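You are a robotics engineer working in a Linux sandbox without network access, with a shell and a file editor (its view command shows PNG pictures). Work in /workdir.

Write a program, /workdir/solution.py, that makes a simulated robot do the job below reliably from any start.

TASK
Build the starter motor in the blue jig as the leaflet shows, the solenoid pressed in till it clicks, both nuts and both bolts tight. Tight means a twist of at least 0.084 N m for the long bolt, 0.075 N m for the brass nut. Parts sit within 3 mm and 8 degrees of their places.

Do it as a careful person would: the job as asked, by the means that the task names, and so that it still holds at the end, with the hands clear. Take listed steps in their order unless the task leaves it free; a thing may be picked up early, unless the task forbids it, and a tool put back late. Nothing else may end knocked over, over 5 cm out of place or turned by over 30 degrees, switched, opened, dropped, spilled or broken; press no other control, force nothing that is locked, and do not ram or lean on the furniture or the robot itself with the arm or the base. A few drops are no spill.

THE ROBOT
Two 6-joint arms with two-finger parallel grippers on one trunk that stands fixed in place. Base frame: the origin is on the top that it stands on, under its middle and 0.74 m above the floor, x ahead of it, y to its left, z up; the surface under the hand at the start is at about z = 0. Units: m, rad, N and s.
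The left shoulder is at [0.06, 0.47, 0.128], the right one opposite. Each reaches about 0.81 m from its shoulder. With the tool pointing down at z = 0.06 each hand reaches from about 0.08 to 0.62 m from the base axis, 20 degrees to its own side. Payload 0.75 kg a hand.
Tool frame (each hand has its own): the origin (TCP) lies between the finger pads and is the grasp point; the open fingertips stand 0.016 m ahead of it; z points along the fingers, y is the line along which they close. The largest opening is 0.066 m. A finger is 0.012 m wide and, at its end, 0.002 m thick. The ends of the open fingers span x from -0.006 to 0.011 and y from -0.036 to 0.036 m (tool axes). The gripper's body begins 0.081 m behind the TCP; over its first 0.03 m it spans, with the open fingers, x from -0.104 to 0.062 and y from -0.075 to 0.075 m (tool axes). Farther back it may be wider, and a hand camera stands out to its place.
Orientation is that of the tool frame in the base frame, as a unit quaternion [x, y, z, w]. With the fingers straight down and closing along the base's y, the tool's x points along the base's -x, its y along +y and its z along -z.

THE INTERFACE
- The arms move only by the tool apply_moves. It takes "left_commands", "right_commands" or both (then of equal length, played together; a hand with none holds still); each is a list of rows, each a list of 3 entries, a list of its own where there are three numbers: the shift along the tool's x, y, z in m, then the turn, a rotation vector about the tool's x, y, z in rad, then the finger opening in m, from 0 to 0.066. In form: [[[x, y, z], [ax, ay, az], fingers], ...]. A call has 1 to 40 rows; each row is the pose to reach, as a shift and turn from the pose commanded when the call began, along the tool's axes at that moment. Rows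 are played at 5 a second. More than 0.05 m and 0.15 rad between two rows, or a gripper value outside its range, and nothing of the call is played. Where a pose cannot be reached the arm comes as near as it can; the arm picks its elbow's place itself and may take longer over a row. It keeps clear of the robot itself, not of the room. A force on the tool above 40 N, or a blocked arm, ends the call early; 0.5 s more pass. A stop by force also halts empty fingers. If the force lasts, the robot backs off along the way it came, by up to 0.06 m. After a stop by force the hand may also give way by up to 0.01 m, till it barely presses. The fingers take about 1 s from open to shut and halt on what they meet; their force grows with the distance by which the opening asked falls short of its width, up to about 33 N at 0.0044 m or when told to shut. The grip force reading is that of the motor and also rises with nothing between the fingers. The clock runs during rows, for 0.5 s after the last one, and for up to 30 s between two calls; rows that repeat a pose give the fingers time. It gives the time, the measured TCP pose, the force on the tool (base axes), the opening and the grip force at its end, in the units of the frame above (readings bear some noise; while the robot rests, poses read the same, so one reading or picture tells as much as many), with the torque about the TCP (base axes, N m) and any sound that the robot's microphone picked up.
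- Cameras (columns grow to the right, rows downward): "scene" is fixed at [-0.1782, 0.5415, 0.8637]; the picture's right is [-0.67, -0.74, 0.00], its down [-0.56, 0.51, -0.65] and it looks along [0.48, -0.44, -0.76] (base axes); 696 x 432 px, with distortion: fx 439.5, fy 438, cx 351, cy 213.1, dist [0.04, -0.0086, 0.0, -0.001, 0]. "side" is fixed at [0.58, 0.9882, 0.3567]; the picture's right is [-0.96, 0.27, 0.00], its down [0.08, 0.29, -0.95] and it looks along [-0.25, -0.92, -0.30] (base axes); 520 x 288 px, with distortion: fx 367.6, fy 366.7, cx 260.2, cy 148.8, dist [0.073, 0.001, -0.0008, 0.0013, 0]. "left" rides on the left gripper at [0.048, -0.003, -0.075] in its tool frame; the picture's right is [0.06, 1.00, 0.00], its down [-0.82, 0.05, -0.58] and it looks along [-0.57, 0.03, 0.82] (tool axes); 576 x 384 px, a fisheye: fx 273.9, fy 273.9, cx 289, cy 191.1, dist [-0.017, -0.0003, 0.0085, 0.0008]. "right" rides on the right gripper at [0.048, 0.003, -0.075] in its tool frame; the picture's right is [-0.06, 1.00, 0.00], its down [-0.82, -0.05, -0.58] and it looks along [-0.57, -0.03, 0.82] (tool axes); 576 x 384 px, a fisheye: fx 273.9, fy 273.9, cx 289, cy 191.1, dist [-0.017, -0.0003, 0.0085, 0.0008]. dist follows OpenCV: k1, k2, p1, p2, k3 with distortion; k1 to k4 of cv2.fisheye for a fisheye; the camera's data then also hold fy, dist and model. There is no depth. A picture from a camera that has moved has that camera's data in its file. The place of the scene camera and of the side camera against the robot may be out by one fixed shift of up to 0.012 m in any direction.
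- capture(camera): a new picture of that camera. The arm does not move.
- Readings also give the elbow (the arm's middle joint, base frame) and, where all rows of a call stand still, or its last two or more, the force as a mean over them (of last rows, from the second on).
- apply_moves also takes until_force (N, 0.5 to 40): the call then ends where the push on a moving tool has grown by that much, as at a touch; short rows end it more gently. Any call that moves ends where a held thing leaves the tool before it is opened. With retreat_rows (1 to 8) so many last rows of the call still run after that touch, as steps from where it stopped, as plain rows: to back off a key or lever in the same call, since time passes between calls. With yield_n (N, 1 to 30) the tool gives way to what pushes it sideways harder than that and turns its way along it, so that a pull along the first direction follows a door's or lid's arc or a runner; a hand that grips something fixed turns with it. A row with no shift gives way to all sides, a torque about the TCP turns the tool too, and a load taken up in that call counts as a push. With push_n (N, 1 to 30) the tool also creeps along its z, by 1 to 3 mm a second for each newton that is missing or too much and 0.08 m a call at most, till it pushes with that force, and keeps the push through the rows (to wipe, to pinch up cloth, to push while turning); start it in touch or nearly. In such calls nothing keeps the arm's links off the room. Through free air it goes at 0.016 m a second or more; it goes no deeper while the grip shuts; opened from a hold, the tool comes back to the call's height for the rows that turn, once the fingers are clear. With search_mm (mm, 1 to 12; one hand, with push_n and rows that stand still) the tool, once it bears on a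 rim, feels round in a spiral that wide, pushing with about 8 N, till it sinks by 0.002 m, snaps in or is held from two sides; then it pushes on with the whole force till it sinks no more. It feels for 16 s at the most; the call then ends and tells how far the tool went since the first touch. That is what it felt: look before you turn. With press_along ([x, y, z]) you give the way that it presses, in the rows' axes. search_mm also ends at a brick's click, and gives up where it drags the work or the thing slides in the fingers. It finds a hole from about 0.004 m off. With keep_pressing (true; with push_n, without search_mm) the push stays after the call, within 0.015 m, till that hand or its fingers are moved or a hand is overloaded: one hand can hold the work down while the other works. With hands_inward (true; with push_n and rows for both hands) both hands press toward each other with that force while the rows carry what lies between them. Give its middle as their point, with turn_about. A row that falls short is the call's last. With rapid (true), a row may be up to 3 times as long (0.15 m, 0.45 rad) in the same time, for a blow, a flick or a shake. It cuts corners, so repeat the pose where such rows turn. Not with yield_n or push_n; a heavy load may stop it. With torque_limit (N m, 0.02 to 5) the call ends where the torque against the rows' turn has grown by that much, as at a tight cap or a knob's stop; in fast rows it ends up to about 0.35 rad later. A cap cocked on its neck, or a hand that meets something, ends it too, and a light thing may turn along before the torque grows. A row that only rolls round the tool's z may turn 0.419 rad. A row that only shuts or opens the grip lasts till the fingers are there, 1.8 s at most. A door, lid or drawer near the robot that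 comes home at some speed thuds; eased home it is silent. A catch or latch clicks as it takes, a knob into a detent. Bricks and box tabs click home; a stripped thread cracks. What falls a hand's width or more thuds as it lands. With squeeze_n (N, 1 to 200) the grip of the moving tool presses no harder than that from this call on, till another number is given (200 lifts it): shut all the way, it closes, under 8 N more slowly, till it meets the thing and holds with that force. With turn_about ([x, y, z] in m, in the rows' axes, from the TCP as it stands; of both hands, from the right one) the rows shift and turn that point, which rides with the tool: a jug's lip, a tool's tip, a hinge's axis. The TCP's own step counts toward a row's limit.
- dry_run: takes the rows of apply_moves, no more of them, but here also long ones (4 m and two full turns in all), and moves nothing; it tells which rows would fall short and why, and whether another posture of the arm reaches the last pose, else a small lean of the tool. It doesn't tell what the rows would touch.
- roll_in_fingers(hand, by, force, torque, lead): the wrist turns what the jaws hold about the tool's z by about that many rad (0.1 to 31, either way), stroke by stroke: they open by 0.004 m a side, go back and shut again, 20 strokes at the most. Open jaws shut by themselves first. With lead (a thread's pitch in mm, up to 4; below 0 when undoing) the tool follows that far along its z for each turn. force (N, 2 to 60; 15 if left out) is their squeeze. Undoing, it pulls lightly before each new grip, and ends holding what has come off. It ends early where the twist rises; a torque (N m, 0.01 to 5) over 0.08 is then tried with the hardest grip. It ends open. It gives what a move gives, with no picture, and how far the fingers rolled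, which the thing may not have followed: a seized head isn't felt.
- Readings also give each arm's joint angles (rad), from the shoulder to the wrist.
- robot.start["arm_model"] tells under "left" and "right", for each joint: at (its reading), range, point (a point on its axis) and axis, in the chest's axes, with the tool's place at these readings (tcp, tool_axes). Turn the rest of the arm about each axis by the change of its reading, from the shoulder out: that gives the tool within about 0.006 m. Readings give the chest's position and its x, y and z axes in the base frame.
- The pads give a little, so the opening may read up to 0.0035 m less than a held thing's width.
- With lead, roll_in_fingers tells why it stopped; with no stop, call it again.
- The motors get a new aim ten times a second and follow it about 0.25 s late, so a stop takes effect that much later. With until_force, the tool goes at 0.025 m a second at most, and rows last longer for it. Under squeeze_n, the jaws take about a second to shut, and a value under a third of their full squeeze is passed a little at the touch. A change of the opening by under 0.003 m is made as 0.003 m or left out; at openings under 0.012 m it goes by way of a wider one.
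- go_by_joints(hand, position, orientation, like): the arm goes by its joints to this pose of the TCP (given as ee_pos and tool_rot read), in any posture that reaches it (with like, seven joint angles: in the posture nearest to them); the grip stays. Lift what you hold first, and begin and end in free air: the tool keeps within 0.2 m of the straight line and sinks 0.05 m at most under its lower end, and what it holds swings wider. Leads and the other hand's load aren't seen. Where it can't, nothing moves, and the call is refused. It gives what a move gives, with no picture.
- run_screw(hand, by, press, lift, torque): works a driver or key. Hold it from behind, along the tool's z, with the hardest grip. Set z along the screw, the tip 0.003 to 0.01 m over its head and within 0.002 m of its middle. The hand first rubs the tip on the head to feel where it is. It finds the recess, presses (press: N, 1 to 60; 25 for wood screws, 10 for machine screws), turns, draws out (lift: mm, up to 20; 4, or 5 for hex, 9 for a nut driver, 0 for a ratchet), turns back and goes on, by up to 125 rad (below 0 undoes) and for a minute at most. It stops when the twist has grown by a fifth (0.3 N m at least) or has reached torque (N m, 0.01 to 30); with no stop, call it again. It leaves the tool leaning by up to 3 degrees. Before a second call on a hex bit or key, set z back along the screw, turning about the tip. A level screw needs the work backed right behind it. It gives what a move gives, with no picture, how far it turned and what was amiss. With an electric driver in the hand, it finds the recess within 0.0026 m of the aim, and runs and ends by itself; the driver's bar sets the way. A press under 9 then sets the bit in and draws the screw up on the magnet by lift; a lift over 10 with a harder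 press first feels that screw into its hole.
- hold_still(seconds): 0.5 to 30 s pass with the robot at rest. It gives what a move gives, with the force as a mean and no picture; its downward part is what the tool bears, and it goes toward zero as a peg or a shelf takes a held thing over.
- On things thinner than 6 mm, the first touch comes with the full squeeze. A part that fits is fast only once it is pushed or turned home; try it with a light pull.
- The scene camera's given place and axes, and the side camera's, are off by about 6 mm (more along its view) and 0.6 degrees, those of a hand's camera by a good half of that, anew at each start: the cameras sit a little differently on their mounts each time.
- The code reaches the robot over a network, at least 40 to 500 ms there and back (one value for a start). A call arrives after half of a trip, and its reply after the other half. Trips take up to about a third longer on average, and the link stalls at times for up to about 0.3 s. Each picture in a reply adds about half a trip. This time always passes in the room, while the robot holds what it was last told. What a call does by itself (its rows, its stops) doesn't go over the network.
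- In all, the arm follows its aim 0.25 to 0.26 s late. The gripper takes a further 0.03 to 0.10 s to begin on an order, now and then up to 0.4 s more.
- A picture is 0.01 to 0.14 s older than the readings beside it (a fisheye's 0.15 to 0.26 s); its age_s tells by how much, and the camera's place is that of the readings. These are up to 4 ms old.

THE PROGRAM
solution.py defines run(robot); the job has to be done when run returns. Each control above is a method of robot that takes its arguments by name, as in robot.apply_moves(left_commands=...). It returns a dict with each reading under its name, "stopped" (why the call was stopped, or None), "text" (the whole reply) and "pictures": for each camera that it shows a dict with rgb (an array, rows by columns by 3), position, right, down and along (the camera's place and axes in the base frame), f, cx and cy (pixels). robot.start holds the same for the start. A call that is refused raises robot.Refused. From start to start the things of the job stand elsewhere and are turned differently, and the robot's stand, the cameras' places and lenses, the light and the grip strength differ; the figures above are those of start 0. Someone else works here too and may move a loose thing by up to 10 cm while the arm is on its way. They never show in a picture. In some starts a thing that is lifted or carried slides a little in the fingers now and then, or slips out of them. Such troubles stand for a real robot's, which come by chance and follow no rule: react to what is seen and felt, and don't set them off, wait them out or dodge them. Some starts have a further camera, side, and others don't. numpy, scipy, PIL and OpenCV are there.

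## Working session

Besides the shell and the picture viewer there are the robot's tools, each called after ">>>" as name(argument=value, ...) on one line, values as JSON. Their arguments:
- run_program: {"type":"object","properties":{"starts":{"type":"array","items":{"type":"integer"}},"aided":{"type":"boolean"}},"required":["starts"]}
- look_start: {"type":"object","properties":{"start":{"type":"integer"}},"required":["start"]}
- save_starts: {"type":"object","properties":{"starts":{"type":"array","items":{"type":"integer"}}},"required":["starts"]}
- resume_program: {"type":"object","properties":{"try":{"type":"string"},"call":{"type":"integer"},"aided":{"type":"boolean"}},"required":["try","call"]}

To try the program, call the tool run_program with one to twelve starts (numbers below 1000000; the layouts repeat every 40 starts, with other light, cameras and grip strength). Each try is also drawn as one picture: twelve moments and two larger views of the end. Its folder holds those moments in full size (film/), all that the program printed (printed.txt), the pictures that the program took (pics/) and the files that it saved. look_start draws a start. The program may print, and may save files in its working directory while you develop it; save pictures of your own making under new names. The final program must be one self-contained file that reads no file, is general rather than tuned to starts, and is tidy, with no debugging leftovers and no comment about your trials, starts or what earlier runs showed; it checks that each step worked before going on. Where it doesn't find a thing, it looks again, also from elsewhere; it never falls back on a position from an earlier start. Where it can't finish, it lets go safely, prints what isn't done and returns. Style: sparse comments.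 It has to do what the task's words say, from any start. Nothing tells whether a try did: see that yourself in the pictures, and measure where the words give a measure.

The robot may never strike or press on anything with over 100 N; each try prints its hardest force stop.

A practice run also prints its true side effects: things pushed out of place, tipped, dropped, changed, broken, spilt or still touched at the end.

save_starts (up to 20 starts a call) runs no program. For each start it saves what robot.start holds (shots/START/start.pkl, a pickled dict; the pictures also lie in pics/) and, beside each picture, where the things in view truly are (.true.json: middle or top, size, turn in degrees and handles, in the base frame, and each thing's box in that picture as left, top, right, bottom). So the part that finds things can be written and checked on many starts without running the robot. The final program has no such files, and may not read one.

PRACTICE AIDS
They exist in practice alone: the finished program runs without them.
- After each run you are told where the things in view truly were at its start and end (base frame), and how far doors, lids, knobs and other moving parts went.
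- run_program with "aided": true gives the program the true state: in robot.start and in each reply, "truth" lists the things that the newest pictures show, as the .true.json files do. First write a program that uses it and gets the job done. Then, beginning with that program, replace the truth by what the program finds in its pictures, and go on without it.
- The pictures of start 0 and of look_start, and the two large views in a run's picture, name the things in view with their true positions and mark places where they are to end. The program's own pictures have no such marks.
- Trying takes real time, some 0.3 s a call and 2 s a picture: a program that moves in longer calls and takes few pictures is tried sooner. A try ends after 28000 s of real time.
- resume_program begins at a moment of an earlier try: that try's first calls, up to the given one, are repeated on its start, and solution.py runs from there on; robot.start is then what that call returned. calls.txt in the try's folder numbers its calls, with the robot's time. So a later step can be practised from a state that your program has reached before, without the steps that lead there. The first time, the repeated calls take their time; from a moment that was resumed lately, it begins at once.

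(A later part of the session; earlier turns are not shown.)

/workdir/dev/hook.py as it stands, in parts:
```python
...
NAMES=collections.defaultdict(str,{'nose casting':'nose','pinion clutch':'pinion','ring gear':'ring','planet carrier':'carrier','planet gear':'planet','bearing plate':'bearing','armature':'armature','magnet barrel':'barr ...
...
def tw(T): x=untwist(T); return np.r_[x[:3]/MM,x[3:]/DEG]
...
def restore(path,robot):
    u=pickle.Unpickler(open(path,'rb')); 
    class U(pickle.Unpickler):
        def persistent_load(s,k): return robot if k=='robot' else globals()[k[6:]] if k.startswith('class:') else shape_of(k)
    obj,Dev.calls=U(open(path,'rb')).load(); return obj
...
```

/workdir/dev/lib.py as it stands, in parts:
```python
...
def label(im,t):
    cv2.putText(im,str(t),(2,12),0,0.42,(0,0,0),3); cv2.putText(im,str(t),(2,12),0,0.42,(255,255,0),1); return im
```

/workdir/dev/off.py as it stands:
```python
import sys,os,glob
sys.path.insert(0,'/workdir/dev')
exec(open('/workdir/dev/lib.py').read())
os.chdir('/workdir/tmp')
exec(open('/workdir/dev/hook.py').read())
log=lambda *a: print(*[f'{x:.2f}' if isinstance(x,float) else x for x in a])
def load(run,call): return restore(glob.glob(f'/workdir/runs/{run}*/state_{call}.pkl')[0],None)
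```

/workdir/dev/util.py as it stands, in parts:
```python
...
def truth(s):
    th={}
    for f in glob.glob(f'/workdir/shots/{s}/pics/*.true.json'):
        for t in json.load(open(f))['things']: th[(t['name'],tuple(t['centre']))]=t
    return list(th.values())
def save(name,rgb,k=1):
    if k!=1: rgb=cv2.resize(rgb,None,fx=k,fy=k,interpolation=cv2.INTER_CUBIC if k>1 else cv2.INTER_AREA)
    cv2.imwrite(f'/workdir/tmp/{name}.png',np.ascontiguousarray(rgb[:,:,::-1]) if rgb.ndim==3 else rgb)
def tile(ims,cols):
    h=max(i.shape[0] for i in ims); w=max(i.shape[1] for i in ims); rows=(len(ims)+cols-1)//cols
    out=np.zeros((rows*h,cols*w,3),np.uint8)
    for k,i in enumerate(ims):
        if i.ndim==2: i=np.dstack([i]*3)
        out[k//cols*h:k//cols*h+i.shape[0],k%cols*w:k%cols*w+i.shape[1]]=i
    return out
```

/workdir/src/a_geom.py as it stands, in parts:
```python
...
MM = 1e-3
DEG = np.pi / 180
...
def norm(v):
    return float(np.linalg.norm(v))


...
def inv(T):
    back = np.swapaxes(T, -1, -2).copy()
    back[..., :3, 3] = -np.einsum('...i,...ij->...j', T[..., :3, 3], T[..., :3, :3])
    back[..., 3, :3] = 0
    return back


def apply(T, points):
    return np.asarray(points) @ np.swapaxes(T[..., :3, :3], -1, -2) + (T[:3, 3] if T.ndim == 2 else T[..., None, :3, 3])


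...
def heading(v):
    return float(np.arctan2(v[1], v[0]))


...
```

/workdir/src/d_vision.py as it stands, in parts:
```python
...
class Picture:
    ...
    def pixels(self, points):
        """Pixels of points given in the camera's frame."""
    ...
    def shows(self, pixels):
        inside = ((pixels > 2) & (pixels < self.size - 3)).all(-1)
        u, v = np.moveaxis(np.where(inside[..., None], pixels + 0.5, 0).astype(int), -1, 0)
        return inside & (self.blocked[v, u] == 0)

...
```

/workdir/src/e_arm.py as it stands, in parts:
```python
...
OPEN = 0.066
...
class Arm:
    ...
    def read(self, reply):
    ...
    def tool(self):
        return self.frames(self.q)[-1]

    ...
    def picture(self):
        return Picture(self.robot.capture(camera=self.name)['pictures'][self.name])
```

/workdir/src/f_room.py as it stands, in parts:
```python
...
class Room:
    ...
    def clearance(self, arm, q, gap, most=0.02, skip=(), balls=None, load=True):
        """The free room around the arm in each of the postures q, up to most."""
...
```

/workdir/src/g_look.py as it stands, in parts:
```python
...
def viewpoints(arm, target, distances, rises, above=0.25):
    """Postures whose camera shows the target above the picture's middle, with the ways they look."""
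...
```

>>> run_program(starts=[2,19,34,7,11,23,24,38,30,5,14,10], aided=true)

```text
start 2: the program ran to its end; ended at 140 s after 67 calls; force stops 0; side effects: none; picture: runs/050_start2/film.png
truly, at the start (base frame, m): nose casting middle [0.285, 0.271, 0.035], turned -91.0 degrees; pinion clutch middle [0.446, 0.078, 0.038], turned -14.0 degrees; ring gear middle [0.27, 0.513, 0.013], turned 80.0 degrees; planet carrier middle [0.462, 0.151, 0.038], turned 35.0 degrees; planet gear middle [0.124, 0.228, 0.006], turned 164.0 degrees; planet gear middle [0.106, 0.188, 0.006], turned 7.0 degrees; planet gear middle [0.22, 0.136, 0.006], turned 133.0 degrees; bearing plate middle [0.159, 0.0, 0.005], turned 165.0 degrees; armature middle [0.388, 0.303, 0.06], turned 32.0 degrees; magnet barrel middle [0.256, -0.425, 0.045], turned 76.0 degrees; solenoid plunger middle [0.117, -0.254, 0.022], turned 27.0 degrees; brush plate middle [0.187, -0.075, 0.009], turned 13.0 degrees; brush cover middle [0.248, -0.279, 0.02], turned -132.0 degrees; new solenoid middle [0.589, -0.235, 0.026], turned -16.0 degrees; long bolt middle [0.465, -0.04, 0.071], turned -98.0 degrees; long bolt middle [0.46, -0.084, 0.071], turned -98.0 degrees
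truly, at the end (base frame, m): nose casting middle [0.285, 0.271, 0.035], turned -91.0 degrees; pinion clutch middle [0.446, 0.078, 0.038], turned -14.0 degrees; ring gear middle [0.27, 0.513, 0.013], turned 80.0 degrees; planet carrier middle [0.462, 0.151, 0.038], turned 35.0 degrees; planet gear middle [0.124, 0.228, 0.006], turned 164.0 degrees; planet gear middle [0.106, 0.188, 0.006], turned 7.0 degrees; planet gear middle [0.22, 0.136, 0.006], turned 133.0 degrees; bearing plate middle [0.159, 0.0, 0.005], turned 165.0 degrees; armature middle [0.388, 0.303, 0.06], turned 32.0 degrees; magnet barrel middle [0.256, -0.425, 0.045], turned 76.0 degrees; solenoid plunger middle [0.117, -0.254, 0.022], turned 27.0 degrees; brush plate middle [0.187, -0.075, 0.009], turned 13.0 degrees; brush cover middle [0.248, -0.279, 0.02], turned -132.0 degrees; new solenoid middle [0.589, -0.235, 0.026], turned -16.0 degrees; long bolt middle [0.465, -0.04, 0.071], turned -98.0 degrees; long bolt middle [0.46, -0.084, 0.071], turned -98.0 degrees

start 19: the program ran to its end; ended at 121 s after 67 calls; force stops 0; side effects: none; picture: runs/050_start19/film.png
truly, at the start (base frame, m): nose casting middle [0.358, 0.29, 0.035], turned -90.0 degrees; pinion clutch middle [0.62, 0.464, 0.038], turned -153.0 degrees; ring gear middle [0.255, 0.462, 0.013], turned -172.0 degrees; planet carrier middle [0.398, 0.094, 0.038], turned 65.0 degrees; planet gear middle [0.143, 0.348, 0.006], turned 94.0 degrees; planet gear middle [0.552, 0.449, 0.006], turned -2.0 degrees; planet gear middle [0.373, 0.467, 0.006], turned 17.0 degrees; bearing plate middle [0.484, 0.157, 0.005], turned -119.0 degrees; armature middle [0.562, 0.335, 0.06], turned -164.0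 degrees; magnet barrel middle [0.469, -0.394, 0.045], turned 119.0 degrees; solenoid plunger middle [0.161, -0.342, 0.022], turned 57.0 degrees; brush plate middle [0.285, -0.047, 0.011], turned 142.0 degrees; brush cover middle [0.343, -0.265, 0.02], turned -95.0 degrees; new solenoid middle [0.561, -0.248, 0.026], turned 102.0 degrees; long bolt middle [0.454, -0.061, 0.071], turned -87.0 degrees; long bolt middle [0.457, -0.105, 0.071], turned -87.0 degrees
truly, at the end (base frame, m): nose casting middle [0.358, 0.29, 0.035], turned -90.0 degrees; pinion clutch middle [0.62, 0.464, 0.038], turned -153.0 degrees; ring gear middle [0.255, 0.462, 0.013], turned -172.0 degrees; planet carrier middle [0.398, 0.094, 0.038], turned 65.0 degrees; planet gear middle [0.143, 0.348, 0.006], turned 94.0 degrees; planet gear middle [0.552, 0.449, 0.006], turned -2.0 degrees; planet gear middle [0.373, 0.467, 0.006], turned 17.0 degrees; bearing plate middle [0.484, 0.157, 0.005], turned -119.0 degrees; armature middle [0.562, 0.335, 0.06], turned -164.0 degrees; magnet barrel middle [0.469, -0.394, 0.045], turned 119.0 degrees; solenoid plunger middle [0.161, -0.342, 0.022], turned 57.0 degrees; brush plate middle [0.285, -0.047, 0.011], turned 142.0 degrees; brush cover middle [0.343, -0.265, 0.02], turned -95.0 degrees; new solenoid middle [0.561, -0.248, 0.026], turned 102.0 degrees; long bolt middle [0.454, -0.061, 0.071], turned -87.0 degrees; long bolt middle [0.457, -0.105, 0.071], turned -87.0 degrees

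start 34: the program ran to its end; ended at 120 s after 65 calls; force stops 0; side effects: none; picture: runs/050_start34/film.png
truly, at the start (base frame, m): nose casting middle [0.351, 0.234, 0.035], turned -78.0 degrees; pinion clutch middle [0.558, 0.229, 0.038], turned -143.0 degrees; ring gear middle [0.107, 0.014, 0.013], turned 23.0 degrees; planet carrier middle [0.355, 0.459, 0.038], turned -105.0 degrees; planet gear middle [0.19, 0.231, 0.006], turned -72.0 degrees; planet gear middle [0.482, 0.014, 0.006], turned -90.0 degrees; planet gear middle [0.133, 0.224, 0.006], turned -175.0 degrees; bearing plate middle [0.438, -0.049, 0.005], turned -23.0 degrees; armature middle [0.263, 0.336, 0.023], turned -27.0 degrees; magnet barrel middle [0.48, -0.376, 0.045], turned -68.0 degrees; solenoid plunger middle [0.614, -0.307, 0.022], turned -56.0 degrees; brush plate middle [0.386, -0.516, 0.009], turned -65.0 degrees; brush cover middle [0.097, -0.11, 0.02], turned 102.0 degrees; new solenoid middle [0.172, -0.289, 0.026], turned 32.0 degrees; long bolt middle [0.48, -0.229, 0.071], turned -111.0 degrees; long bolt middle [0.465, -0.27, 0.071], turned -111.0 degrees
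truly, at the end (base frame, m): nose casting middle [0.351, 0.234, 0.035], turned -78.0 degrees; pinion clutch middle [0.558, 0.229, 0.038], turned -143.0 degrees; ring gear middle [0.107, 0.014, 0.013], turned 23.0 degrees; planet carrier middle [0.355, 0.459, 0.038], turned -105.0 degrees; planet gear middle [0.19, 0.231, 0.006], turned -72.0 degrees; planet gear middle [0.482, 0.014, 0.006], turned -90.0 degrees; planet gear middle [0.133, 0.224, 0.006], turned -175.0 degrees; bearing plate middle [0.438, -0.049, 0.005], turned -23.0 degrees; armature middle [0.263, 0.336, 0.023], turned -27.0 degrees; magnet barrel middle [0.48, -0.376, 0.045], turned -68.0 degrees; solenoid plunger middle [0.614, -0.307, 0.022], turned -56.0 degrees; brush plate middle [0.386, -0.516, 0.009], turned -65.0 degrees; brush cover middle [0.097, -0.11, 0.02], turned 102.0 degrees; new solenoid middle [0.172, -0.289, 0.026], turned 32.0 degrees; long bolt middle [0.48, -0.229, 0.071], turned -111.0 degrees; long bolt middle [0.465, -0.27, 0.071], turned -111.0 degrees

start 7: the program ran to its end; ended at 112 s after 64 calls; force stops 0; side effects: none; picture: runs/050_start7/film.png
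truly, at the start (base frame, m): nose casting middle [0.192, 0.167, 0.035], turned -164.0 degrees; pinion clutch middle [0.384, 0.343, 0.038], turned -175.0 degrees; ring gear middle [0.102, 0.287, 0.013], turned -89.0 degrees; planet carrier middle [0.604, 0.22, 0.038], turned 145.0 degrees; planet gear middle [0.301, 0.246, 0.006], turned 41.0 degrees; planet gear middle [0.408, 0.135, 0.006], turned 26.0 degrees; planet gear middle [0.447, 0.075, 0.006], turned -112.0 degrees; bearing plate middle [0.159, -0.004, 0.005], turned 178.0 degrees; armature middle [0.37, 0.175, 0.022], turned -4.0 degrees; magnet barrel middle [0.488, -0.427, 0.045], turned -116.0 degrees; solenoid plunger middle [0.218, -0.454, 0.022], turned 121.0 degrees; brush plate middle [0.455, -0.041, 0.009], turned 111.0 degrees; brush cover middle [0.125, -0.27, 0.02], turned 176.0 degrees; new solenoid middle [0.281, -0.243, 0.026], turned 87.0 degrees; long bolt middle [0.489, -0.157, 0.071], turned -99.0 degrees; long bolt middle [0.483, -0.2, 0.071], turned -99.0 degrees
truly, at the end (base frame, m): nose casting middle [0.192, 0.167, 0.035], turned -164.0 degrees; pinion clutch middle [0.384, 0.343, 0.038], turned -175.0 degrees; ring gear middle [0.102, 0.287, 0.013], turned -89.0 degrees; planet carrier middle [0.604, 0.22, 0.038], turned 145.0 degrees; planet gear middle [0.301, 0.246, 0.006], turned 41.0 degrees; planet gear middle [0.408, 0.135, 0.006], turned 26.0 degrees; planet gear middle [0.447, 0.075, 0.006], turned -112.0 degrees; bearing plate middle [0.159, -0.004, 0.005], turned 178.0 degrees; armature middle [0.37, 0.175, 0.022], turned -4.0 degrees; magnet barrel middle [0.488, -0.427, 0.045], turned -116.0 degrees; solenoid plunger middle [0.218, -0.454, 0.022], turned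 121.0 degrees; brush plate middle [0.455, -0.041, 0.009], turned 111.0 degrees; brush cover middle [0.125, -0.27, 0.02], turned 176.0 degrees; new solenoid middle [0.281, -0.243, 0.026], turned 87.0 degrees; long bolt middle [0.489, -0.157, 0.071], turned -99.0 degrees; long bolt middle [0.483, -0.2, 0.071], turned -99.0 degrees

start 11: the program ran to its end; ended at 120 s after 60 calls; force stops 0; side effects: none; picture: runs/050_start11/film.png
truly, at the start (base frame, m): nose casting middle [0.315, 0.097, 0.035], turned -81.0 degrees; pinion clutch middle [0.071, 0.139, 0.02], turned -138.0 degrees; ring gear middle [0.007, 0.256, 0.013], turned -164.0 degrees; planet carrier middle [0.552, 0.288, 0.038], turned -32.0 degrees; planet gear middle [0.188, -0.005, 0.006], turned 48.0 degrees; planet gear middle [0.488, 0.219, 0.006], turned -71.0 degrees; planet gear middle [0.131, -0.158, 0.006], turned -156.0 degrees; bearing plate middle [0.109, 0.057, 0.005], turned 90.0 degrees; armature middle [0.263, 0.357, 0.06], turned -173.0 degrees; magnet barrel middle [0.388, -0.629, 0.045], turned -75.0 degrees; solenoid plunger middle [0.573, -0.432, 0.022], turned -140.0 degrees; brush plate middle [0.1, -0.14, 0.009], turned -120.0 degrees; brush cover middle [0.257, -0.386, 0.02], turned 123.0 degrees; new solenoid middle [0.416, -0.05, 0.026], turned -18.0 degrees; long bolt middle [0.426, -0.153, 0.071], turned -121.0 degrees; long bolt middle [0.404, -0.192, 0.071], turned -121.0 degrees
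truly, at the end (base frame, m): nose casting middle [0.315, 0.097, 0.035], turned -81.0 degrees; pinion clutch middle [0.071, 0.139, 0.02], turned -138.0 degrees; ring gear middle [0.007, 0.256, 0.013], turned -164.0 degrees; planet carrier middle [0.552, 0.288, 0.038], turned -32.0 degrees; planet gear middle [0.188, -0.005, 0.006], turned 48.0 degrees; planet gear middle [0.488, 0.219, 0.006], turned -71.0 degrees; planet gear middle [0.131, -0.158, 0.006], turned -156.0 degrees; bearing plate middle [0.109, 0.057, 0.005], turned 90.0 degrees; armature middle [0.263, 0.357, 0.06], turned -173.0 degrees; magnet barrel middle [0.388, -0.629, 0.045], turned -75.0 degrees; solenoid plunger middle [0.573, -0.432, 0.022], turned -140.0 degrees; brush plate middle [0.1, -0.14, 0.009], turned -120.0 degrees; brush cover middle [0.257, -0.386, 0.02], turned 123.0 degrees; new solenoid middle [0.416, -0.05, 0.026], turned -18.0 degrees; long bolt middle [0.426, -0.153, 0.071], turned -121.0 degrees; long bolt middle [0.404, -0.192, 0.071], turned -121.0 degrees

start 23: the program ran to its end; ended at 144 s after 65 calls; force stops 0; side effects: none; picture: runs/050_start23/film.png
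truly, at the start (base frame, m): nose casting middle [0.356, 0.33, 0.035], turned -76.0 degrees; pinion clutch middle [0.204, 0.294, 0.038], turned 121.0 degrees; ring gear middle [0.234, 0.508, 0.013], turned 88.0 degrees; planet carrier middle [0.231, 0.422, 0.015], turned -10.0 degrees; planet gear middle [0.09, 0.119, 0.006], turned -78.0 degrees; planet gear middle [0.543, 0.484, 0.006], turned -164.0 degrees; planet gear middle [0.422, 0.536, 0.006], turned -70.0 degrees; bearing plate middle [0.194, 0.117, 0.005], turned -24.0 degrees; armature middle [0.493, 0.176, 0.06], turned -55.0 degrees; magnet barrel middle [0.476, -0.261, 0.045], turned -19.0 degrees; solenoid plunger middle [0.377, -0.389, 0.022], turned 91.0 degrees; brush plate middle [0.161, -0.297, 0.009], turned -125.0 degrees; brush cover middle [0.364, -0.278, 0.02], turned -163.0 degrees; new solenoid middle [0.176, -0.039, 0.026], turned -170.0 degrees; long bolt middle [0.485, -0.053, 0.071], turned -84.0 degrees; long bolt middle [0.491, -0.097, 0.071], turned -84.0 degrees
truly, at the end (base frame, m): nose casting middle [0.356, 0.33, 0.035], turned -76.0 degrees; pinion clutch middle [0.204, 0.294, 0.038], turned 121.0 degrees; ring gear middle [0.234, 0.508, 0.013], turned 88.0 degrees; planet carrier middle [0.231, 0.422, 0.015], turned -10.0 degrees; planet gear middle [0.09, 0.119, 0.006], turned -78.0 degrees; planet gear middle [0.543, 0.484, 0.006], turned -164.0 degrees; planet gear middle [0.422, 0.536, 0.006], turned -70.0 degrees; bearing plate middle [0.194, 0.117, 0.005], turned -24.0 degrees; armature middle [0.493, 0.176, 0.06], turned -55.0 degrees; magnet barrel middle [0.476, -0.261, 0.045], turned -19.0 degrees; solenoid plunger middle [0.377, -0.389, 0.022], turned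 91.0 degrees; brush plate middle [0.161, -0.297, 0.009], turned -125.0 degrees; brush cover middle [0.364, -0.278, 0.02], turned -163.0 degrees; new solenoid middle [0.176, -0.039, 0.026], turned -170.0 degrees; long bolt middle [0.485, -0.053, 0.071], turned -84.0 degrees; long bolt middle [0.491, -0.097, 0.071], turned -84.0 degrees

start 24: the program ran to its end; ended at 120 s after 64 calls; force stops 0; side effects: none; picture: runs/050_start24/film.png
truly, at the start (base frame, m): nose casting middle [0.36, 0.095, 0.035], turned -86.0 degrees; pinion clutch middle [0.463, -0.066, 0.019], turned 179.0 degrees; ring gear middle [0.209, 0.008, 0.013], turned 168.0 degrees; planet carrier middle [0.461, -0.17, 0.015], turned 16.0 degrees; planet gear middle [0.192, 0.231, 0.006], turned 144.0 degrees; planet gear middle [0.256, 0.408, 0.006], turned -6.0 degrees; planet gear middle [0.467, 0.342, 0.006], turned -93.0 degrees; bearing plate middle [0.255, 0.088, 0.005], turned -94.0 degrees; armature middle [0.212, 0.316, 0.06], turned 157.0 degrees; magnet barrel middle [0.224, -0.43, 0.045], turned 156.0 degrees; solenoid plunger middle [0.585, -0.428, 0.022], turned 86.0 degrees; brush plate middle [0.244, -0.224, 0.009], turned -12.0 degrees; brush cover middle [0.361, -0.407, 0.02], turned 98.0 degrees; new solenoid middle [0.236, -0.129, 0.026], turned 89.0 degrees; long bolt middle [0.478, -0.264, 0.071], turned -94.0 degrees; long bolt middle [0.476, -0.308, 0.071], turned -94.0 degrees
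truly, at the end (base frame, m): nose casting middle [0.36, 0.095, 0.035], turned -86.0 degrees; pinion clutch middle [0.463, -0.066, 0.019], turned 179.0 degrees; ring gear middle [0.209, 0.008, 0.013], turned 168.0 degrees; planet carrier middle [0.461, -0.17, 0.015], turned 16.0 degrees; planet gear middle [0.192, 0.231, 0.006], turned 144.0 degrees; planet gear middle [0.256, 0.408, 0.006], turned -6.0 degrees; planet gear middle [0.467, 0.342, 0.006], turned -93.0 degrees; bearing plate middle [0.255, 0.088, 0.005], turned -94.0 degrees; armature middle [0.212, 0.316, 0.06], turned 157.0 degrees; magnet barrel middle [0.224, -0.43, 0.045], turned 156.0 degrees; solenoid plunger middle [0.585, -0.428, 0.022], turned 86.0 degrees; brush plate middle [0.244, -0.224, 0.009], turned -12.0 degrees; brush cover middle [0.361, -0.407, 0.02], turned 98.0 degrees; new solenoid middle [0.236, -0.129, 0.026], turned 89.0 degrees; long bolt middle [0.478, -0.264, 0.071], turned -94.0 degrees; long bolt middle [0.476, -0.308, 0.071], turned -94.0 degrees

start 38: the program ran to its end; ended at 116 s after 64 calls; force stops 0; side effects: none; picture: runs/050_start38/film.png
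truly, at the start (base frame, m): nose casting middle [0.287, 0.192, 0.035], turned 157.0 degrees; pinion clutch middle [0.349, -0.178, 0.019], turned 175.0 degrees; ring gear middle [0.279, 0.346, 0.013], turned -78.0 degrees; planet carrier middle [0.336, 0.432, 0.038], turned -8.0 degrees; planet gear middle [0.147, 0.222, 0.006], turned 83.0 degrees; planet gear middle [0.078, 0.313, 0.006], turned -35.0 degrees; planet gear middle [0.139, 0.173, 0.006], turned 120.0 degrees; bearing plate middle [0.218, 0.054, 0.005], turned 14.0 degrees; armature middle [0.631, 0.262, 0.022], turned 97.0 degrees; magnet barrel middle [0.293, -0.361, 0.045], turned -3.0 degrees; solenoid plunger middle [0.37, -0.35, 0.022], turned 147.0 degrees; brush plate middle [0.454, 0.011, 0.009], turned -18.0 degrees; brush cover middle [0.213, -0.063, 0.02], turned -53.0 degrees; new solenoid middle [0.46, -0.381, 0.026], turned -125.0 degrees; long bolt middle [0.424, -0.1, 0.071], turned -89.0 degrees; long bolt middle [0.427, -0.144, 0.071], turned -89.0 degrees
truly, at the end (base frame, m): nose casting middle [0.287, 0.192, 0.035], turned 157.0 degrees; pinion clutch middle [0.349, -0.178, 0.019], turned 175.0 degrees; ring gear middle [0.279, 0.346, 0.013], turned -78.0 degrees; planet carrier middle [0.336, 0.432, 0.038], turned -8.0 degrees; planet gear middle [0.147, 0.222, 0.006], turned 83.0 degrees; planet gear middle [0.078, 0.313, 0.006], turned -35.0 degrees; planet gear middle [0.139, 0.173, 0.006], turned 120.0 degrees; bearing plate middle [0.218, 0.054, 0.005], turned 14.0 degrees; armature middle [0.631, 0.262, 0.022], turned 97.0 degrees; magnet barrel middle [0.293, -0.361, 0.045], turned -3.0 degrees; solenoid plunger middle [0.37, -0.35, 0.022], turned 147.0 degrees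; brush plate middle [0.454, 0.011, 0.009], turned -18.0 degrees; brush cover middle [0.213, -0.063, 0.02], turned -53.0 degrees; new solenoid middle [0.46, -0.381, 0.026], turned -125.0 degrees; long bolt middle [0.424, -0.1, 0.071], turned -89.0 degrees; long bolt middle [0.427, -0.144, 0.071], turned -89.0 degrees

start 30: the program ran to its end; ended at 134 s after 65 calls; force stops 0; side effects: none; picture: runs/050_start30/film.png
truly, at the start (base frame, m): nose casting middle [0.318, 0.24, 0.035], turned -85.0 degrees; pinion clutch middle [0.56, 0.187, 0.038], turned 107.0 degrees; ring gear middle [0.177, 0.341, 0.013], turned -44.0 degrees; planet carrier middle [0.487, -0.042, 0.038], turned -93.0 degrees; planet gear middle [0.229, 0.177, 0.006], turned 54.0 degrees; planet gear middle [0.136, 0.002, 0.006], turned -36.0 degrees; planet gear middle [0.319, 0.372, 0.006], turned 154.0 degrees; bearing plate middle [0.224, -0.066, 0.005], turned 49.0 degrees; armature middle [0.349, 0.432, 0.06], turned -155.0 degrees; magnet barrel middle [0.322, -0.553, 0.045], turned -87.0 degrees; solenoid plunger middle [0.238, -0.139, 0.022], turned 85.0 degrees; brush plate middle [0.311, -0.253, 0.019], turned 130.0 degrees; brush cover middle [0.318, -0.395, 0.02], turned -73.0 degrees; new solenoid middle [0.425, -0.392, 0.026], turned -84.0 degrees; long bolt middle [0.447, -0.159, 0.071], turned -87.0 degrees; long bolt middle [0.45, -0.202, 0.071], turned -87.0 degrees
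truly, at the end (base frame, m): nose casting middle [0.318, 0.24, 0.035], turned -85.0 degrees; pinion clutch middle [0.56, 0.187, 0.038], turned 107.0 degrees; ring gear middle [0.177, 0.341, 0.013], turned -44.0 degrees; planet carrier middle [0.487, -0.042, 0.038], turned -93.0 degrees; planet gear middle [0.229, 0.177, 0.006], turned 54.0 degrees; planet gear middle [0.136, 0.002, 0.006], turned -36.0 degrees; planet gear middle [0.319, 0.372, 0.006], turned 154.0 degrees; bearing plate middle [0.224, -0.066, 0.005], turned 49.0 degrees; armature middle [0.349, 0.432, 0.06], turned -155.0 degrees; magnet barrel middle [0.322, -0.553, 0.045], turned -87.0 degrees; solenoid plunger middle [0.238, -0.139, 0.022], turned 85.0 degrees; brush plate middle [0.311, -0.253, 0.019], turned 130.0 degrees; brush cover middle [0.318, -0.395, 0.02], turned -73.0 degrees; new solenoid middle [0.425, -0.392, 0.026], turned -84.0 degrees; long bolt middle [0.447, -0.159, 0.071], turned -87.0 degrees; long bolt middle [0.45, -0.202, 0.071], turned -87.0 degrees

start 5: the program ran to its end; ended at 126 s after 64 calls; force stops 0; side effects: none; picture: runs/050_start5/film.png
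truly, at the start (base frame, m): nose casting middle [0.343, 0.132, 0.035], turned -91.0 degrees; pinion clutch middle [0.678, 0.217, 0.038], turned 51.0 degrees; ring gear middle [0.448, 0.007, 0.013], turned 104.0 degrees; planet carrier middle [0.486, 0.257, 0.042], turned -89.0 degrees; planet gear middle [0.422, 0.352, 0.006], turned -68.0 degrees; planet gear middle [0.162, 0.321, 0.006], turned 145.0 degrees; planet gear middle [0.201, 0.349, 0.006], turned -94.0 degrees; bearing plate middle [0.299, 0.279, 0.005], turned 139.0 degrees; armature middle [0.192, 0.227, 0.06], turned -112.0 degrees; magnet barrel middle [0.607, -0.472, 0.045], turned -36.0 degrees; solenoid plunger middle [0.313, -0.154, 0.022], turned 19.0 degrees; brush plate middle [0.189, -0.24, 0.009], turned -162.0 degrees; brush cover middle [0.371, -0.44, 0.02], turned -77.0 degrees; new solenoid middle [0.426, -0.104, 0.026], turned -69.0 degrees; long bolt middle [0.473, -0.239, 0.071], turned -99.0 degrees; long bolt middle [0.467, -0.283, 0.071], turned -99.0 degrees
truly, at the end (base frame, m): nose casting middle [0.343, 0.132, 0.035], turned -91.0 degrees; pinion clutch middle [0.678, 0.217, 0.038], turned 51.0 degrees; ring gear middle [0.448, 0.007, 0.013], turned 104.0 degrees; planet carrier middle [0.486, 0.257, 0.042], turned -89.0 degrees; planet gear middle [0.422, 0.352, 0.006], turned -68.0 degrees; planet gear middle [0.162, 0.321, 0.006], turned 145.0 degrees; planet gear middle [0.201, 0.349, 0.006], turned -94.0 degrees; bearing plate middle [0.299, 0.279, 0.005], turned 139.0 degrees; armature middle [0.192, 0.227, 0.06], turned -112.0 degrees; magnet barrel middle [0.607, -0.472, 0.045], turned -36.0 degrees; solenoid plunger middle [0.313, -0.154, 0.022], turned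 19.0 degrees; brush plate middle [0.189, -0.24, 0.009], turned -162.0 degrees; brush cover middle [0.371, -0.44, 0.02], turned -77.0 degrees; new solenoid middle [0.426, -0.104, 0.026], turned -69.0 degrees; long bolt middle [0.473, -0.239, 0.071], turned -99.0 degrees; long bolt middle [0.467, -0.283, 0.071], turned -99.0 degrees

start 14: the program ran to its end; ended at 129 s after 66 calls; force stops 0; side effects: none; picture: runs/050_start14/film.png
truly, at the start (base frame, m): nose casting middle [0.326, 0.191, 0.035], turned -81.0 degrees; pinion clutch middle [0.473, 0.038, 0.038], turned 57.0 degrees; ring gear middle [0.19, 0.091, 0.013], turned 86.0 degrees; planet carrier middle [0.41, -0.03, 0.038], turned 9.0 degrees; planet gear middle [0.395, 0.361, 0.006], turned -44.0 degrees; planet gear middle [0.38, 0.074, 0.006], turned 11.0 degrees; planet gear middle [0.24, -0.006, 0.006], turned 73.0 degrees; bearing plate middle [0.076, 0.268, 0.005], turned -108.0 degrees; armature middle [0.256, 0.419, 0.06], turned -121.0 degrees; magnet barrel middle [0.356, -0.497, 0.045], turned -178.0 degrees; solenoid plunger middle [0.422, -0.512, 0.022], turned 3.0 degrees; brush plate middle [0.561, -0.405, 0.009], turned 76.0 degrees; brush cover middle [0.186, -0.335, 0.02], turned -115.0 degrees; new solenoid middle [0.358, -0.388, 0.049], turned -80.0 degrees; long bolt middle [0.475, -0.14, 0.071], turned -112.0 degrees; long bolt middle [0.46, -0.181, 0.071], turned -112.0 degrees
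truly, at the end (base frame, m): nose casting middle [0.326, 0.191, 0.035], turned -81.0 degrees; pinion clutch middle [0.473, 0.038, 0.038], turned 57.0 degrees; ring gear middle [0.19, 0.091, 0.013], turned 86.0 degrees; planet carrier middle [0.41, -0.03, 0.038], turned 9.0 degrees; planet gear middle [0.395, 0.361, 0.006], turned -44.0 degrees; planet gear middle [0.38, 0.074, 0.006], turned 11.0 degrees; planet gear middle [0.24, -0.006, 0.006], turned 73.0 degrees; bearing plate middle [0.076, 0.268, 0.005], turned -108.0 degrees; armature middle [0.256, 0.419, 0.06], turned -121.0 degrees; magnet barrel middle [0.356, -0.497, 0.045], turned -178.0 degrees; solenoid plunger middle [0.422, -0.512, 0.022], turned 3.0 degrees; brush plate middle [0.561, -0.405, 0.009], turned 76.0 degrees; brush cover middle [0.186, -0.335, 0.02], turned -115.0 degrees; new solenoid middle [0.358, -0.388, 0.049], turned -80.0 degrees; long bolt middle [0.475, -0.14, 0.071], turned -112.0 degrees; long bolt middle [0.46, -0.181, 0.071], turned -112.0 degrees

start 10: the program ran to its end; ended at 115 s after 65 calls; force stops 0; side effects: none; picture: runs/050_start10/film.png
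truly, at the start (base frame, m): nose casting middle [0.315, 0.212, 0.035], turned -102.0 degrees; pinion clutch middle [0.567, 0.224, 0.038], turned -176.0 degrees; ring gear middle [0.583, 0.362, 0.013], turned -61.0 degrees; planet carrier middle [0.252, 0.357, 0.038], turned 127.0 degrees; planet gear middle [0.239, 0.086, 0.006], turned -24.0 degrees; planet gear middle [0.184, 0.111, 0.006], turned 162.0 degrees; planet gear middle [0.206, 0.251, 0.006], turned 96.0 degrees; bearing plate middle [0.442, 0.015, 0.005], turned 166.0 degrees; armature middle [0.472, 0.42, 0.06], turned -100.0 degrees; magnet barrel middle [0.583, -0.402, 0.045], turned 69.0 degrees; solenoid plunger middle [0.224, -0.331, 0.022], turned -32.0 degrees; brush plate middle [0.252, -0.21, 0.016], turned -154.0 degrees; brush cover middle [0.19, -0.082, 0.02], turned -88.0 degrees; new solenoid middle [0.398, -0.414, 0.026], turned 106.0 degrees; long bolt middle [0.478, -0.195, 0.071], turned -111.0 degrees; long bolt middle [0.463, -0.236, 0.071], turned -111.0 degrees
truly, at the end (base frame, m): nose casting middle [0.315, 0.212, 0.035], turned -102.0 degrees; pinion clutch middle [0.567, 0.224, 0.038], turned -176.0 degrees; ring gear middle [0.583, 0.362, 0.013], turned -61.0 degrees; planet carrier middle [0.252, 0.357, 0.038], turned 127.0 degrees; planet gear middle [0.239, 0.086, 0.006], turned -24.0 degrees; planet gear middle [0.184, 0.111, 0.006], turned 162.0 degrees; planet gear middle [0.206, 0.251, 0.006], turned 96.0 degrees; bearing plate middle [0.442, 0.015, 0.005], turned 166.0 degrees; armature middle [0.472, 0.42, 0.06], turned -100.0 degrees; magnet barrel middle [0.583, -0.402, 0.045], turned 69.0 degrees; solenoid plunger middle [0.224, -0.331, 0.022],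 turned -32.0 degrees; brush plate middle [0.252, -0.21, 0.016], turned -154.0 degrees; brush cover middle [0.19, -0.082, 0.02], turned -88.0 degrees; new solenoid middle [0.398, -0.414, 0.026], turned 106.0 degrees; long bolt middle [0.478, -0.195, 0.071], turned -111.0 degrees; long bolt middle [0.463, -0.236, 0.071], turned -111.0 degrees
```

```bash
cd /workdir; for d in runs/05* runs/06*; do echo $d $(tail -n2 $d/log.txt | tr '\n' ' ') $(cat $d/printed.txt | tail -n1); done
```

```text
runs/050_start10 [65 115s] views 14 [65 115s] CHECKPOINT survey 65 real 116 wait 113 cpu 3
runs/050_start11 [60 120s] views 12 [60 120s] CHECKPOINT survey 60 real 101 wait 99 cpu 3
runs/050_start14 [66 129s] views 14 [66 129s] CHECKPOINT survey 66 real 133 wait 130 cpu 3
runs/050_start19 [67 121s] views 14 [67 121s] CHECKPOINT survey 67 real 118 wait 115 cpu 3
runs/050_start2 [67 140s] views 14 [67 140s] CHECKPOINT survey 67 real 112 wait 110 cpu 3
runs/050_start23 [65 144s] views 14 [65 144s] CHECKPOINT survey 65 real 112 wait 110 cpu 3
runs/050_start24 [64 120s] views 13 [64 120s] CHECKPOINT survey 64 real 119 wait 116 cpu 3
runs/050_start30 [65 134s] views 14 [65 134s] CHECKPOINT survey 65 real 126 wait 124 cpu 3
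runs/050_start34 [65 120s] views 14 [65 120s] CHECKPOINT survey 65 real 106 wait 104 cpu 3
runs/050_start38 [64 116s] views 14 [64 116s] CHECKPOINT survey 64 real 120 wait 117 cpu 3
runs/050_start5 [64 126s] views 14 [64 126s] CHECKPOINT survey 64 real 124 wait 121 cpu 3
runs/050_start7 [64 112s] views 14 [64 112s] CHECKPOINT survey 64 real 117 wait 115 cpu 3
runs/06*tail: cannot open 'runs/06*/log.txt' for reading: No such file or directory
cat: 'runs/06*/printed.txt': No such file or directory
```

```bash
cd /workdir; cat > dev/s0.py <<'E'
exec(open('/workdir/dev/off.py').read())
STARTS=[2,19,34,7,11,23,24,38,30,5,14,10]
def data(s): return restore(glob.glob(f'/workdir/runs/050_start{s}/state_*.pkl')[0],None)
E
python3 - <<'E'
exec(open('/workdir/dev/s0.py').read())
for s in STARTS:
    room,views,tr=data(s); J=room.things[0].T
    print(s,'jig',tw(J)[[0,1,5]],[(t['name'][:7],(apply(inv(J),t['centre'])/MM).round(),round(t['yaw']-heading(J[:3,0])/DEG)) for t in tr if t['name'] in('starter leaflet','shaft block','square block','bolt block')],set(t['name'] for t in tr)-set(NAMES)-{'starter leaflet','shaft block'},len(tr))
print([t for t in tr if 'leaflet' in t['name']])
P=np.array([t['centre'] for s in range(40) for t in truth(s)]); print(P.min(0),P.max(0))
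im=np.full((800,1400,3),255,np.uint8)
for s in range(40):
    for t in truth(s): x,y,_=t['centre']; cv2.circle(im,(int(700-y*1000),int(760-x*1000)),3,(255,0,0) if t['tilt']>45 else (0,0,0),-1)
for y in (-.47,0,.47): cv2.circle(im,(int(700-y*1000),int(760-(60 if y else 0))),85 if y else 65,(0,0,255),1)
for v in views: x,y,_=(v.tool.T@v.arm.mount)[:3,3]; cv2.circle(im,(int(700-y*1000),int(760-x*1000)),8,(0,200,0),2)
save('o',im,0.6)
E
```

```text
2 jig [320.6  65.8 -89.9] [] set() 16
19 jig [329.   70.6 -90.8] [] set() 16
34 jig [323.8 -24.6 -90.4] [] set() 16
7 jig [328.2 -47.8 -90.2] [] set() 16
11 jig [259.3 -92.9 -90.5] [] set() 16
23 jig [322.5  82.2 -88.7] [] set() 16
24 jig [304.5 -90.2 -86.3] [] set() 16
38 jig [331.5 -14.3 -89.8] [] set() 16
30 jig [324.8 -42.2 -88.1] [] set() 16
5 jig [317.2 -15.8 -89.7] [] set() 16
14 jig [345.9 -24.8 -89.8] [] set() 16
10 jig [321.7 -22.8 -90.1] [] set() 16
[]
[ 0.  -0.6  0. ] [0.7 0.6 0.1]
```

View /workdir/tmp/o.png

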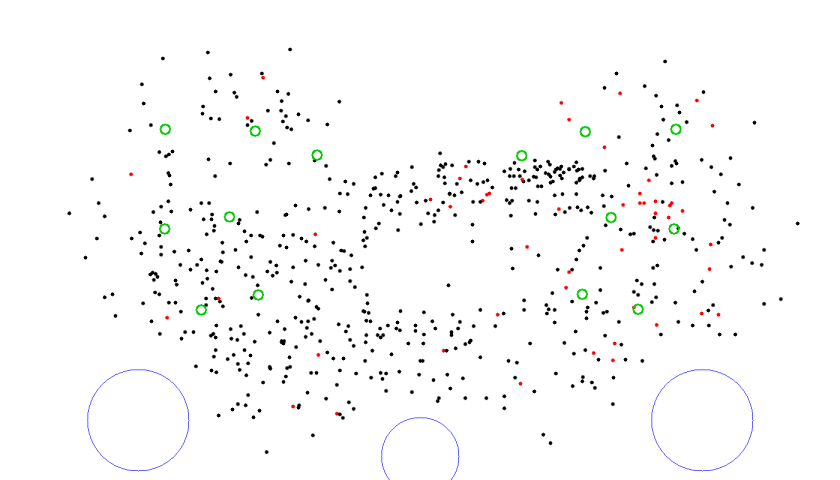

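```bash
cd /workdir; python3 - <<'E'
exec(open('/workdir/dev/s0.py').read())
ims=[]
for s,ks in ((19,(0,3,5,8)),(11,(1,4,7,10)),(2,(0,6,7,12))):
    room,views,tr=data(s); ims+=[label(views[k].picture.rgb.copy(),(s,k)) for k in ks]
save('o',tile(ims,4),0.85)
room.floor=0.155
for arm in room.arms[:1]:
  for tg in ((0.2,0.07),(0.36,0.07),(0.08,0.22),(0.27,0.55),(0.6,0.42)):
    q,fr=viewpoints(arm,np.array([*tg,0]),(0.27,0.31,0.35),(50,65,77,89),0.15); c=room.clearance(arm,q,OPEN,0.03)
    print(tg,len(q),(c>0.025).sum(),collections.Counter((round(norm(f[:3,3]-[*tg,0]),2),round(np.arcsin(-f[2,2])/DEG)) for f in fr[c>0.025]))
E
```

```text
(0.2, 0.07) 402 191 Counter({(0.31, 77): 34, (0.35, 77): 33, (0.31, 89): 33, (0.35, 65): 30, (0.35, 89): 28, (0.31, 65): 22, (0.35, 50): 11})
(0.36, 0.07) 325 159 Counter({(0.31, 77): 34, (0.35, 77): 27, (0.31, 89): 26, (0.35, 65): 24, (0.35, 89): 22, (0.31, 65): 14, (0.35, 50): 12})
(0.08, 0.22) 454 229 Counter({(0.31, 89): 46, (0.35, 89): 44, (0.31, 77): 37, (0.35, 77): 35, (0.35, 65): 30, (0.31, 65): 22, (0.35, 50): 15})
(0.27, 0.55) 464 238 Counter({(0.31, 89): 46, (0.35, 89): 46, (0.31, 77): 39, (0.35, 77): 35, (0.35, 65): 33, (0.31, 65): 21, (0.35, 50): 18})
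(0.6, 0.42) 219 91 Counter({(0.35, 65): 19, (0.31, 89): 18, (0.35, 89): 15, (0.35, 50): 10, (0.31, 65): 10, (0.31, 77): 10, (0.35, 77): 9})
```

View /workdir/tmp/o.png

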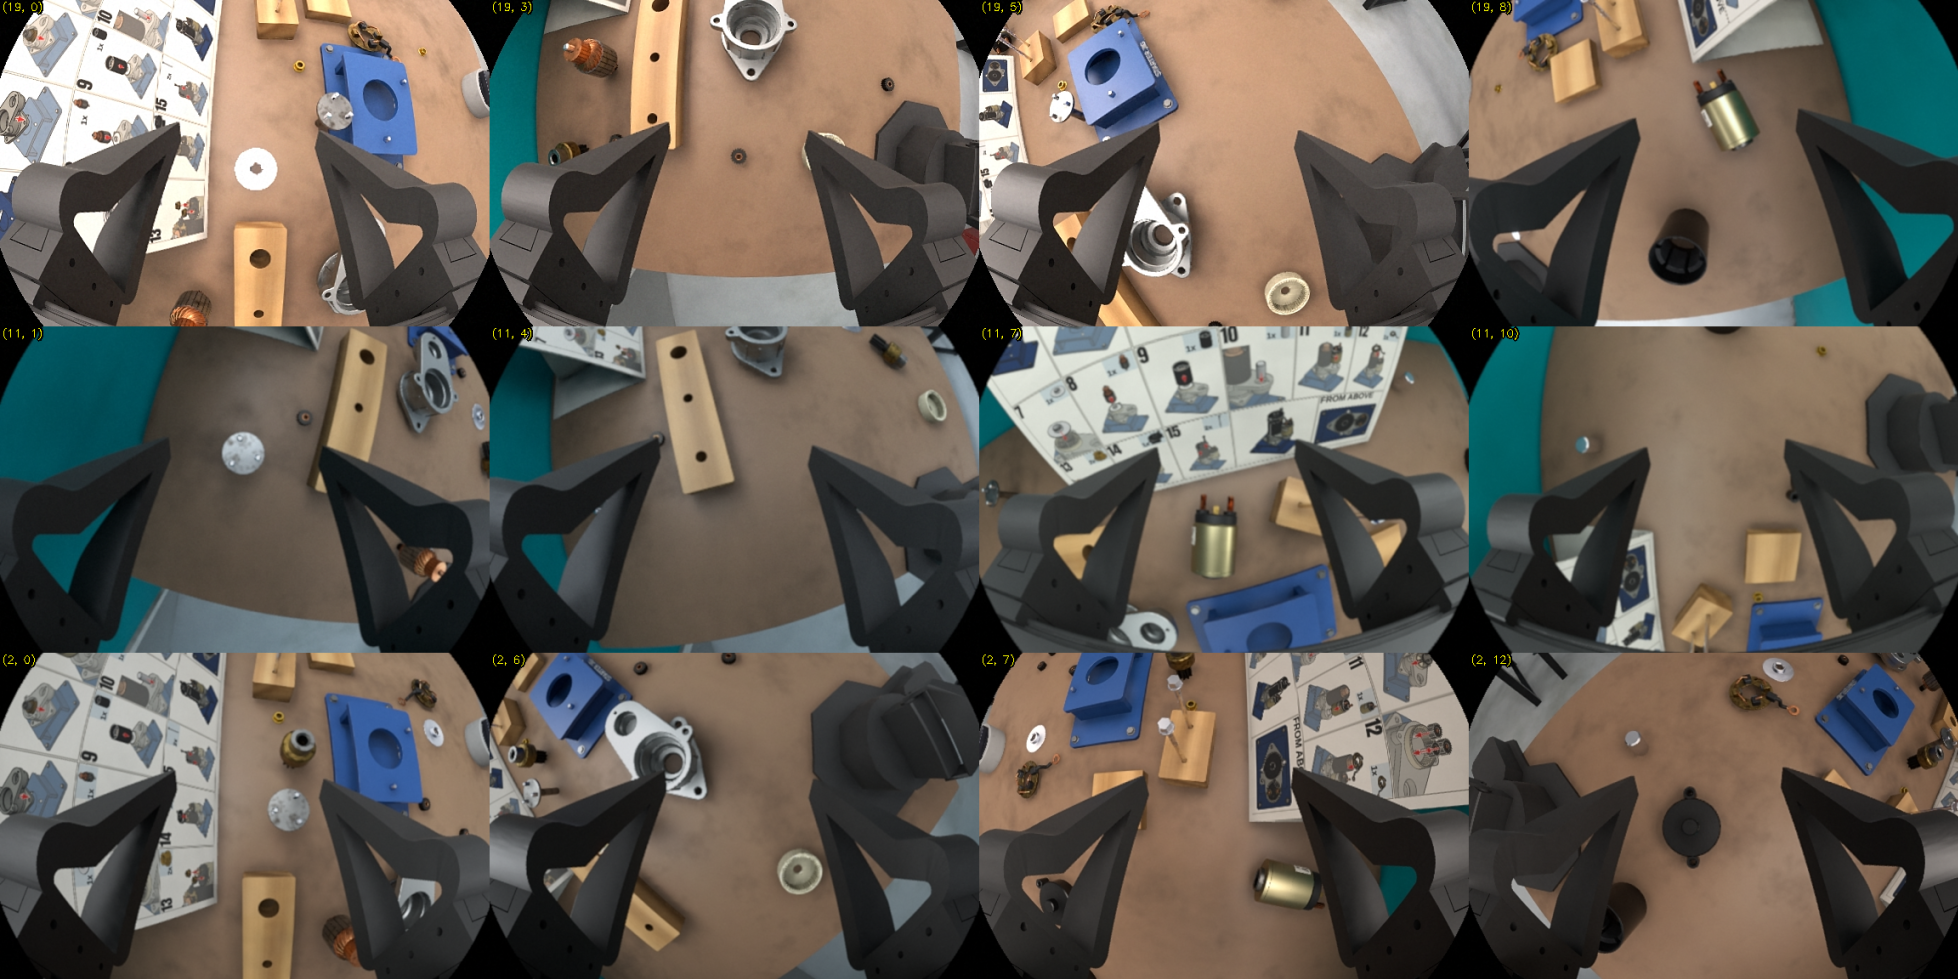

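```bash
cd /workdir; python3 - <<'E'
exec(open('/workdir/dev/s0.py').read())
ims=[]
xs=np.arange(0.9,-0.3,-0.004); ys=np.arange(0.9,-0.9,-0.004); X=np.stack([*np.meshgrid(xs,ys,indexing='ij'),np.zeros((len(xs),len(ys)))],-1)
for s in STARTS:
    room,views,tr=data(s); st=[]
    for v in views:
        cam=v.tool.T@v.arm.mount; p=apply(inv(cam),X); uv=v.picture.pixels(p); im=cv2.remap(v.picture.rgb,uv.astype('f4'),None,1).astype('f4')
        im[~v.picture.shows(uv)]=np.nan; st.append(im)
    import warnings; warnings.simplefilter('ignore')
    im=np.nan_to_num(np.nanmedian(st,0)).astype(np.uint8)
    f=lambda x,y:(int((0.9-y)/0.004),int((0.9-x)/0.004))
    cv2.rectangle(im,f(0.735,0.66),f(-0.05,-0.66),(255,0,0),1); L=room.things[1].T
    cv2.rectangle(im,f(L[0,3],L[1,3]+0.2),f(L[0,3]+0.175,L[1,3]-0.2),(0,255,0),1)
    ims.append(label(im,s))
save('o',tile(ims,4),1)
E
```

```text
(no output)
```

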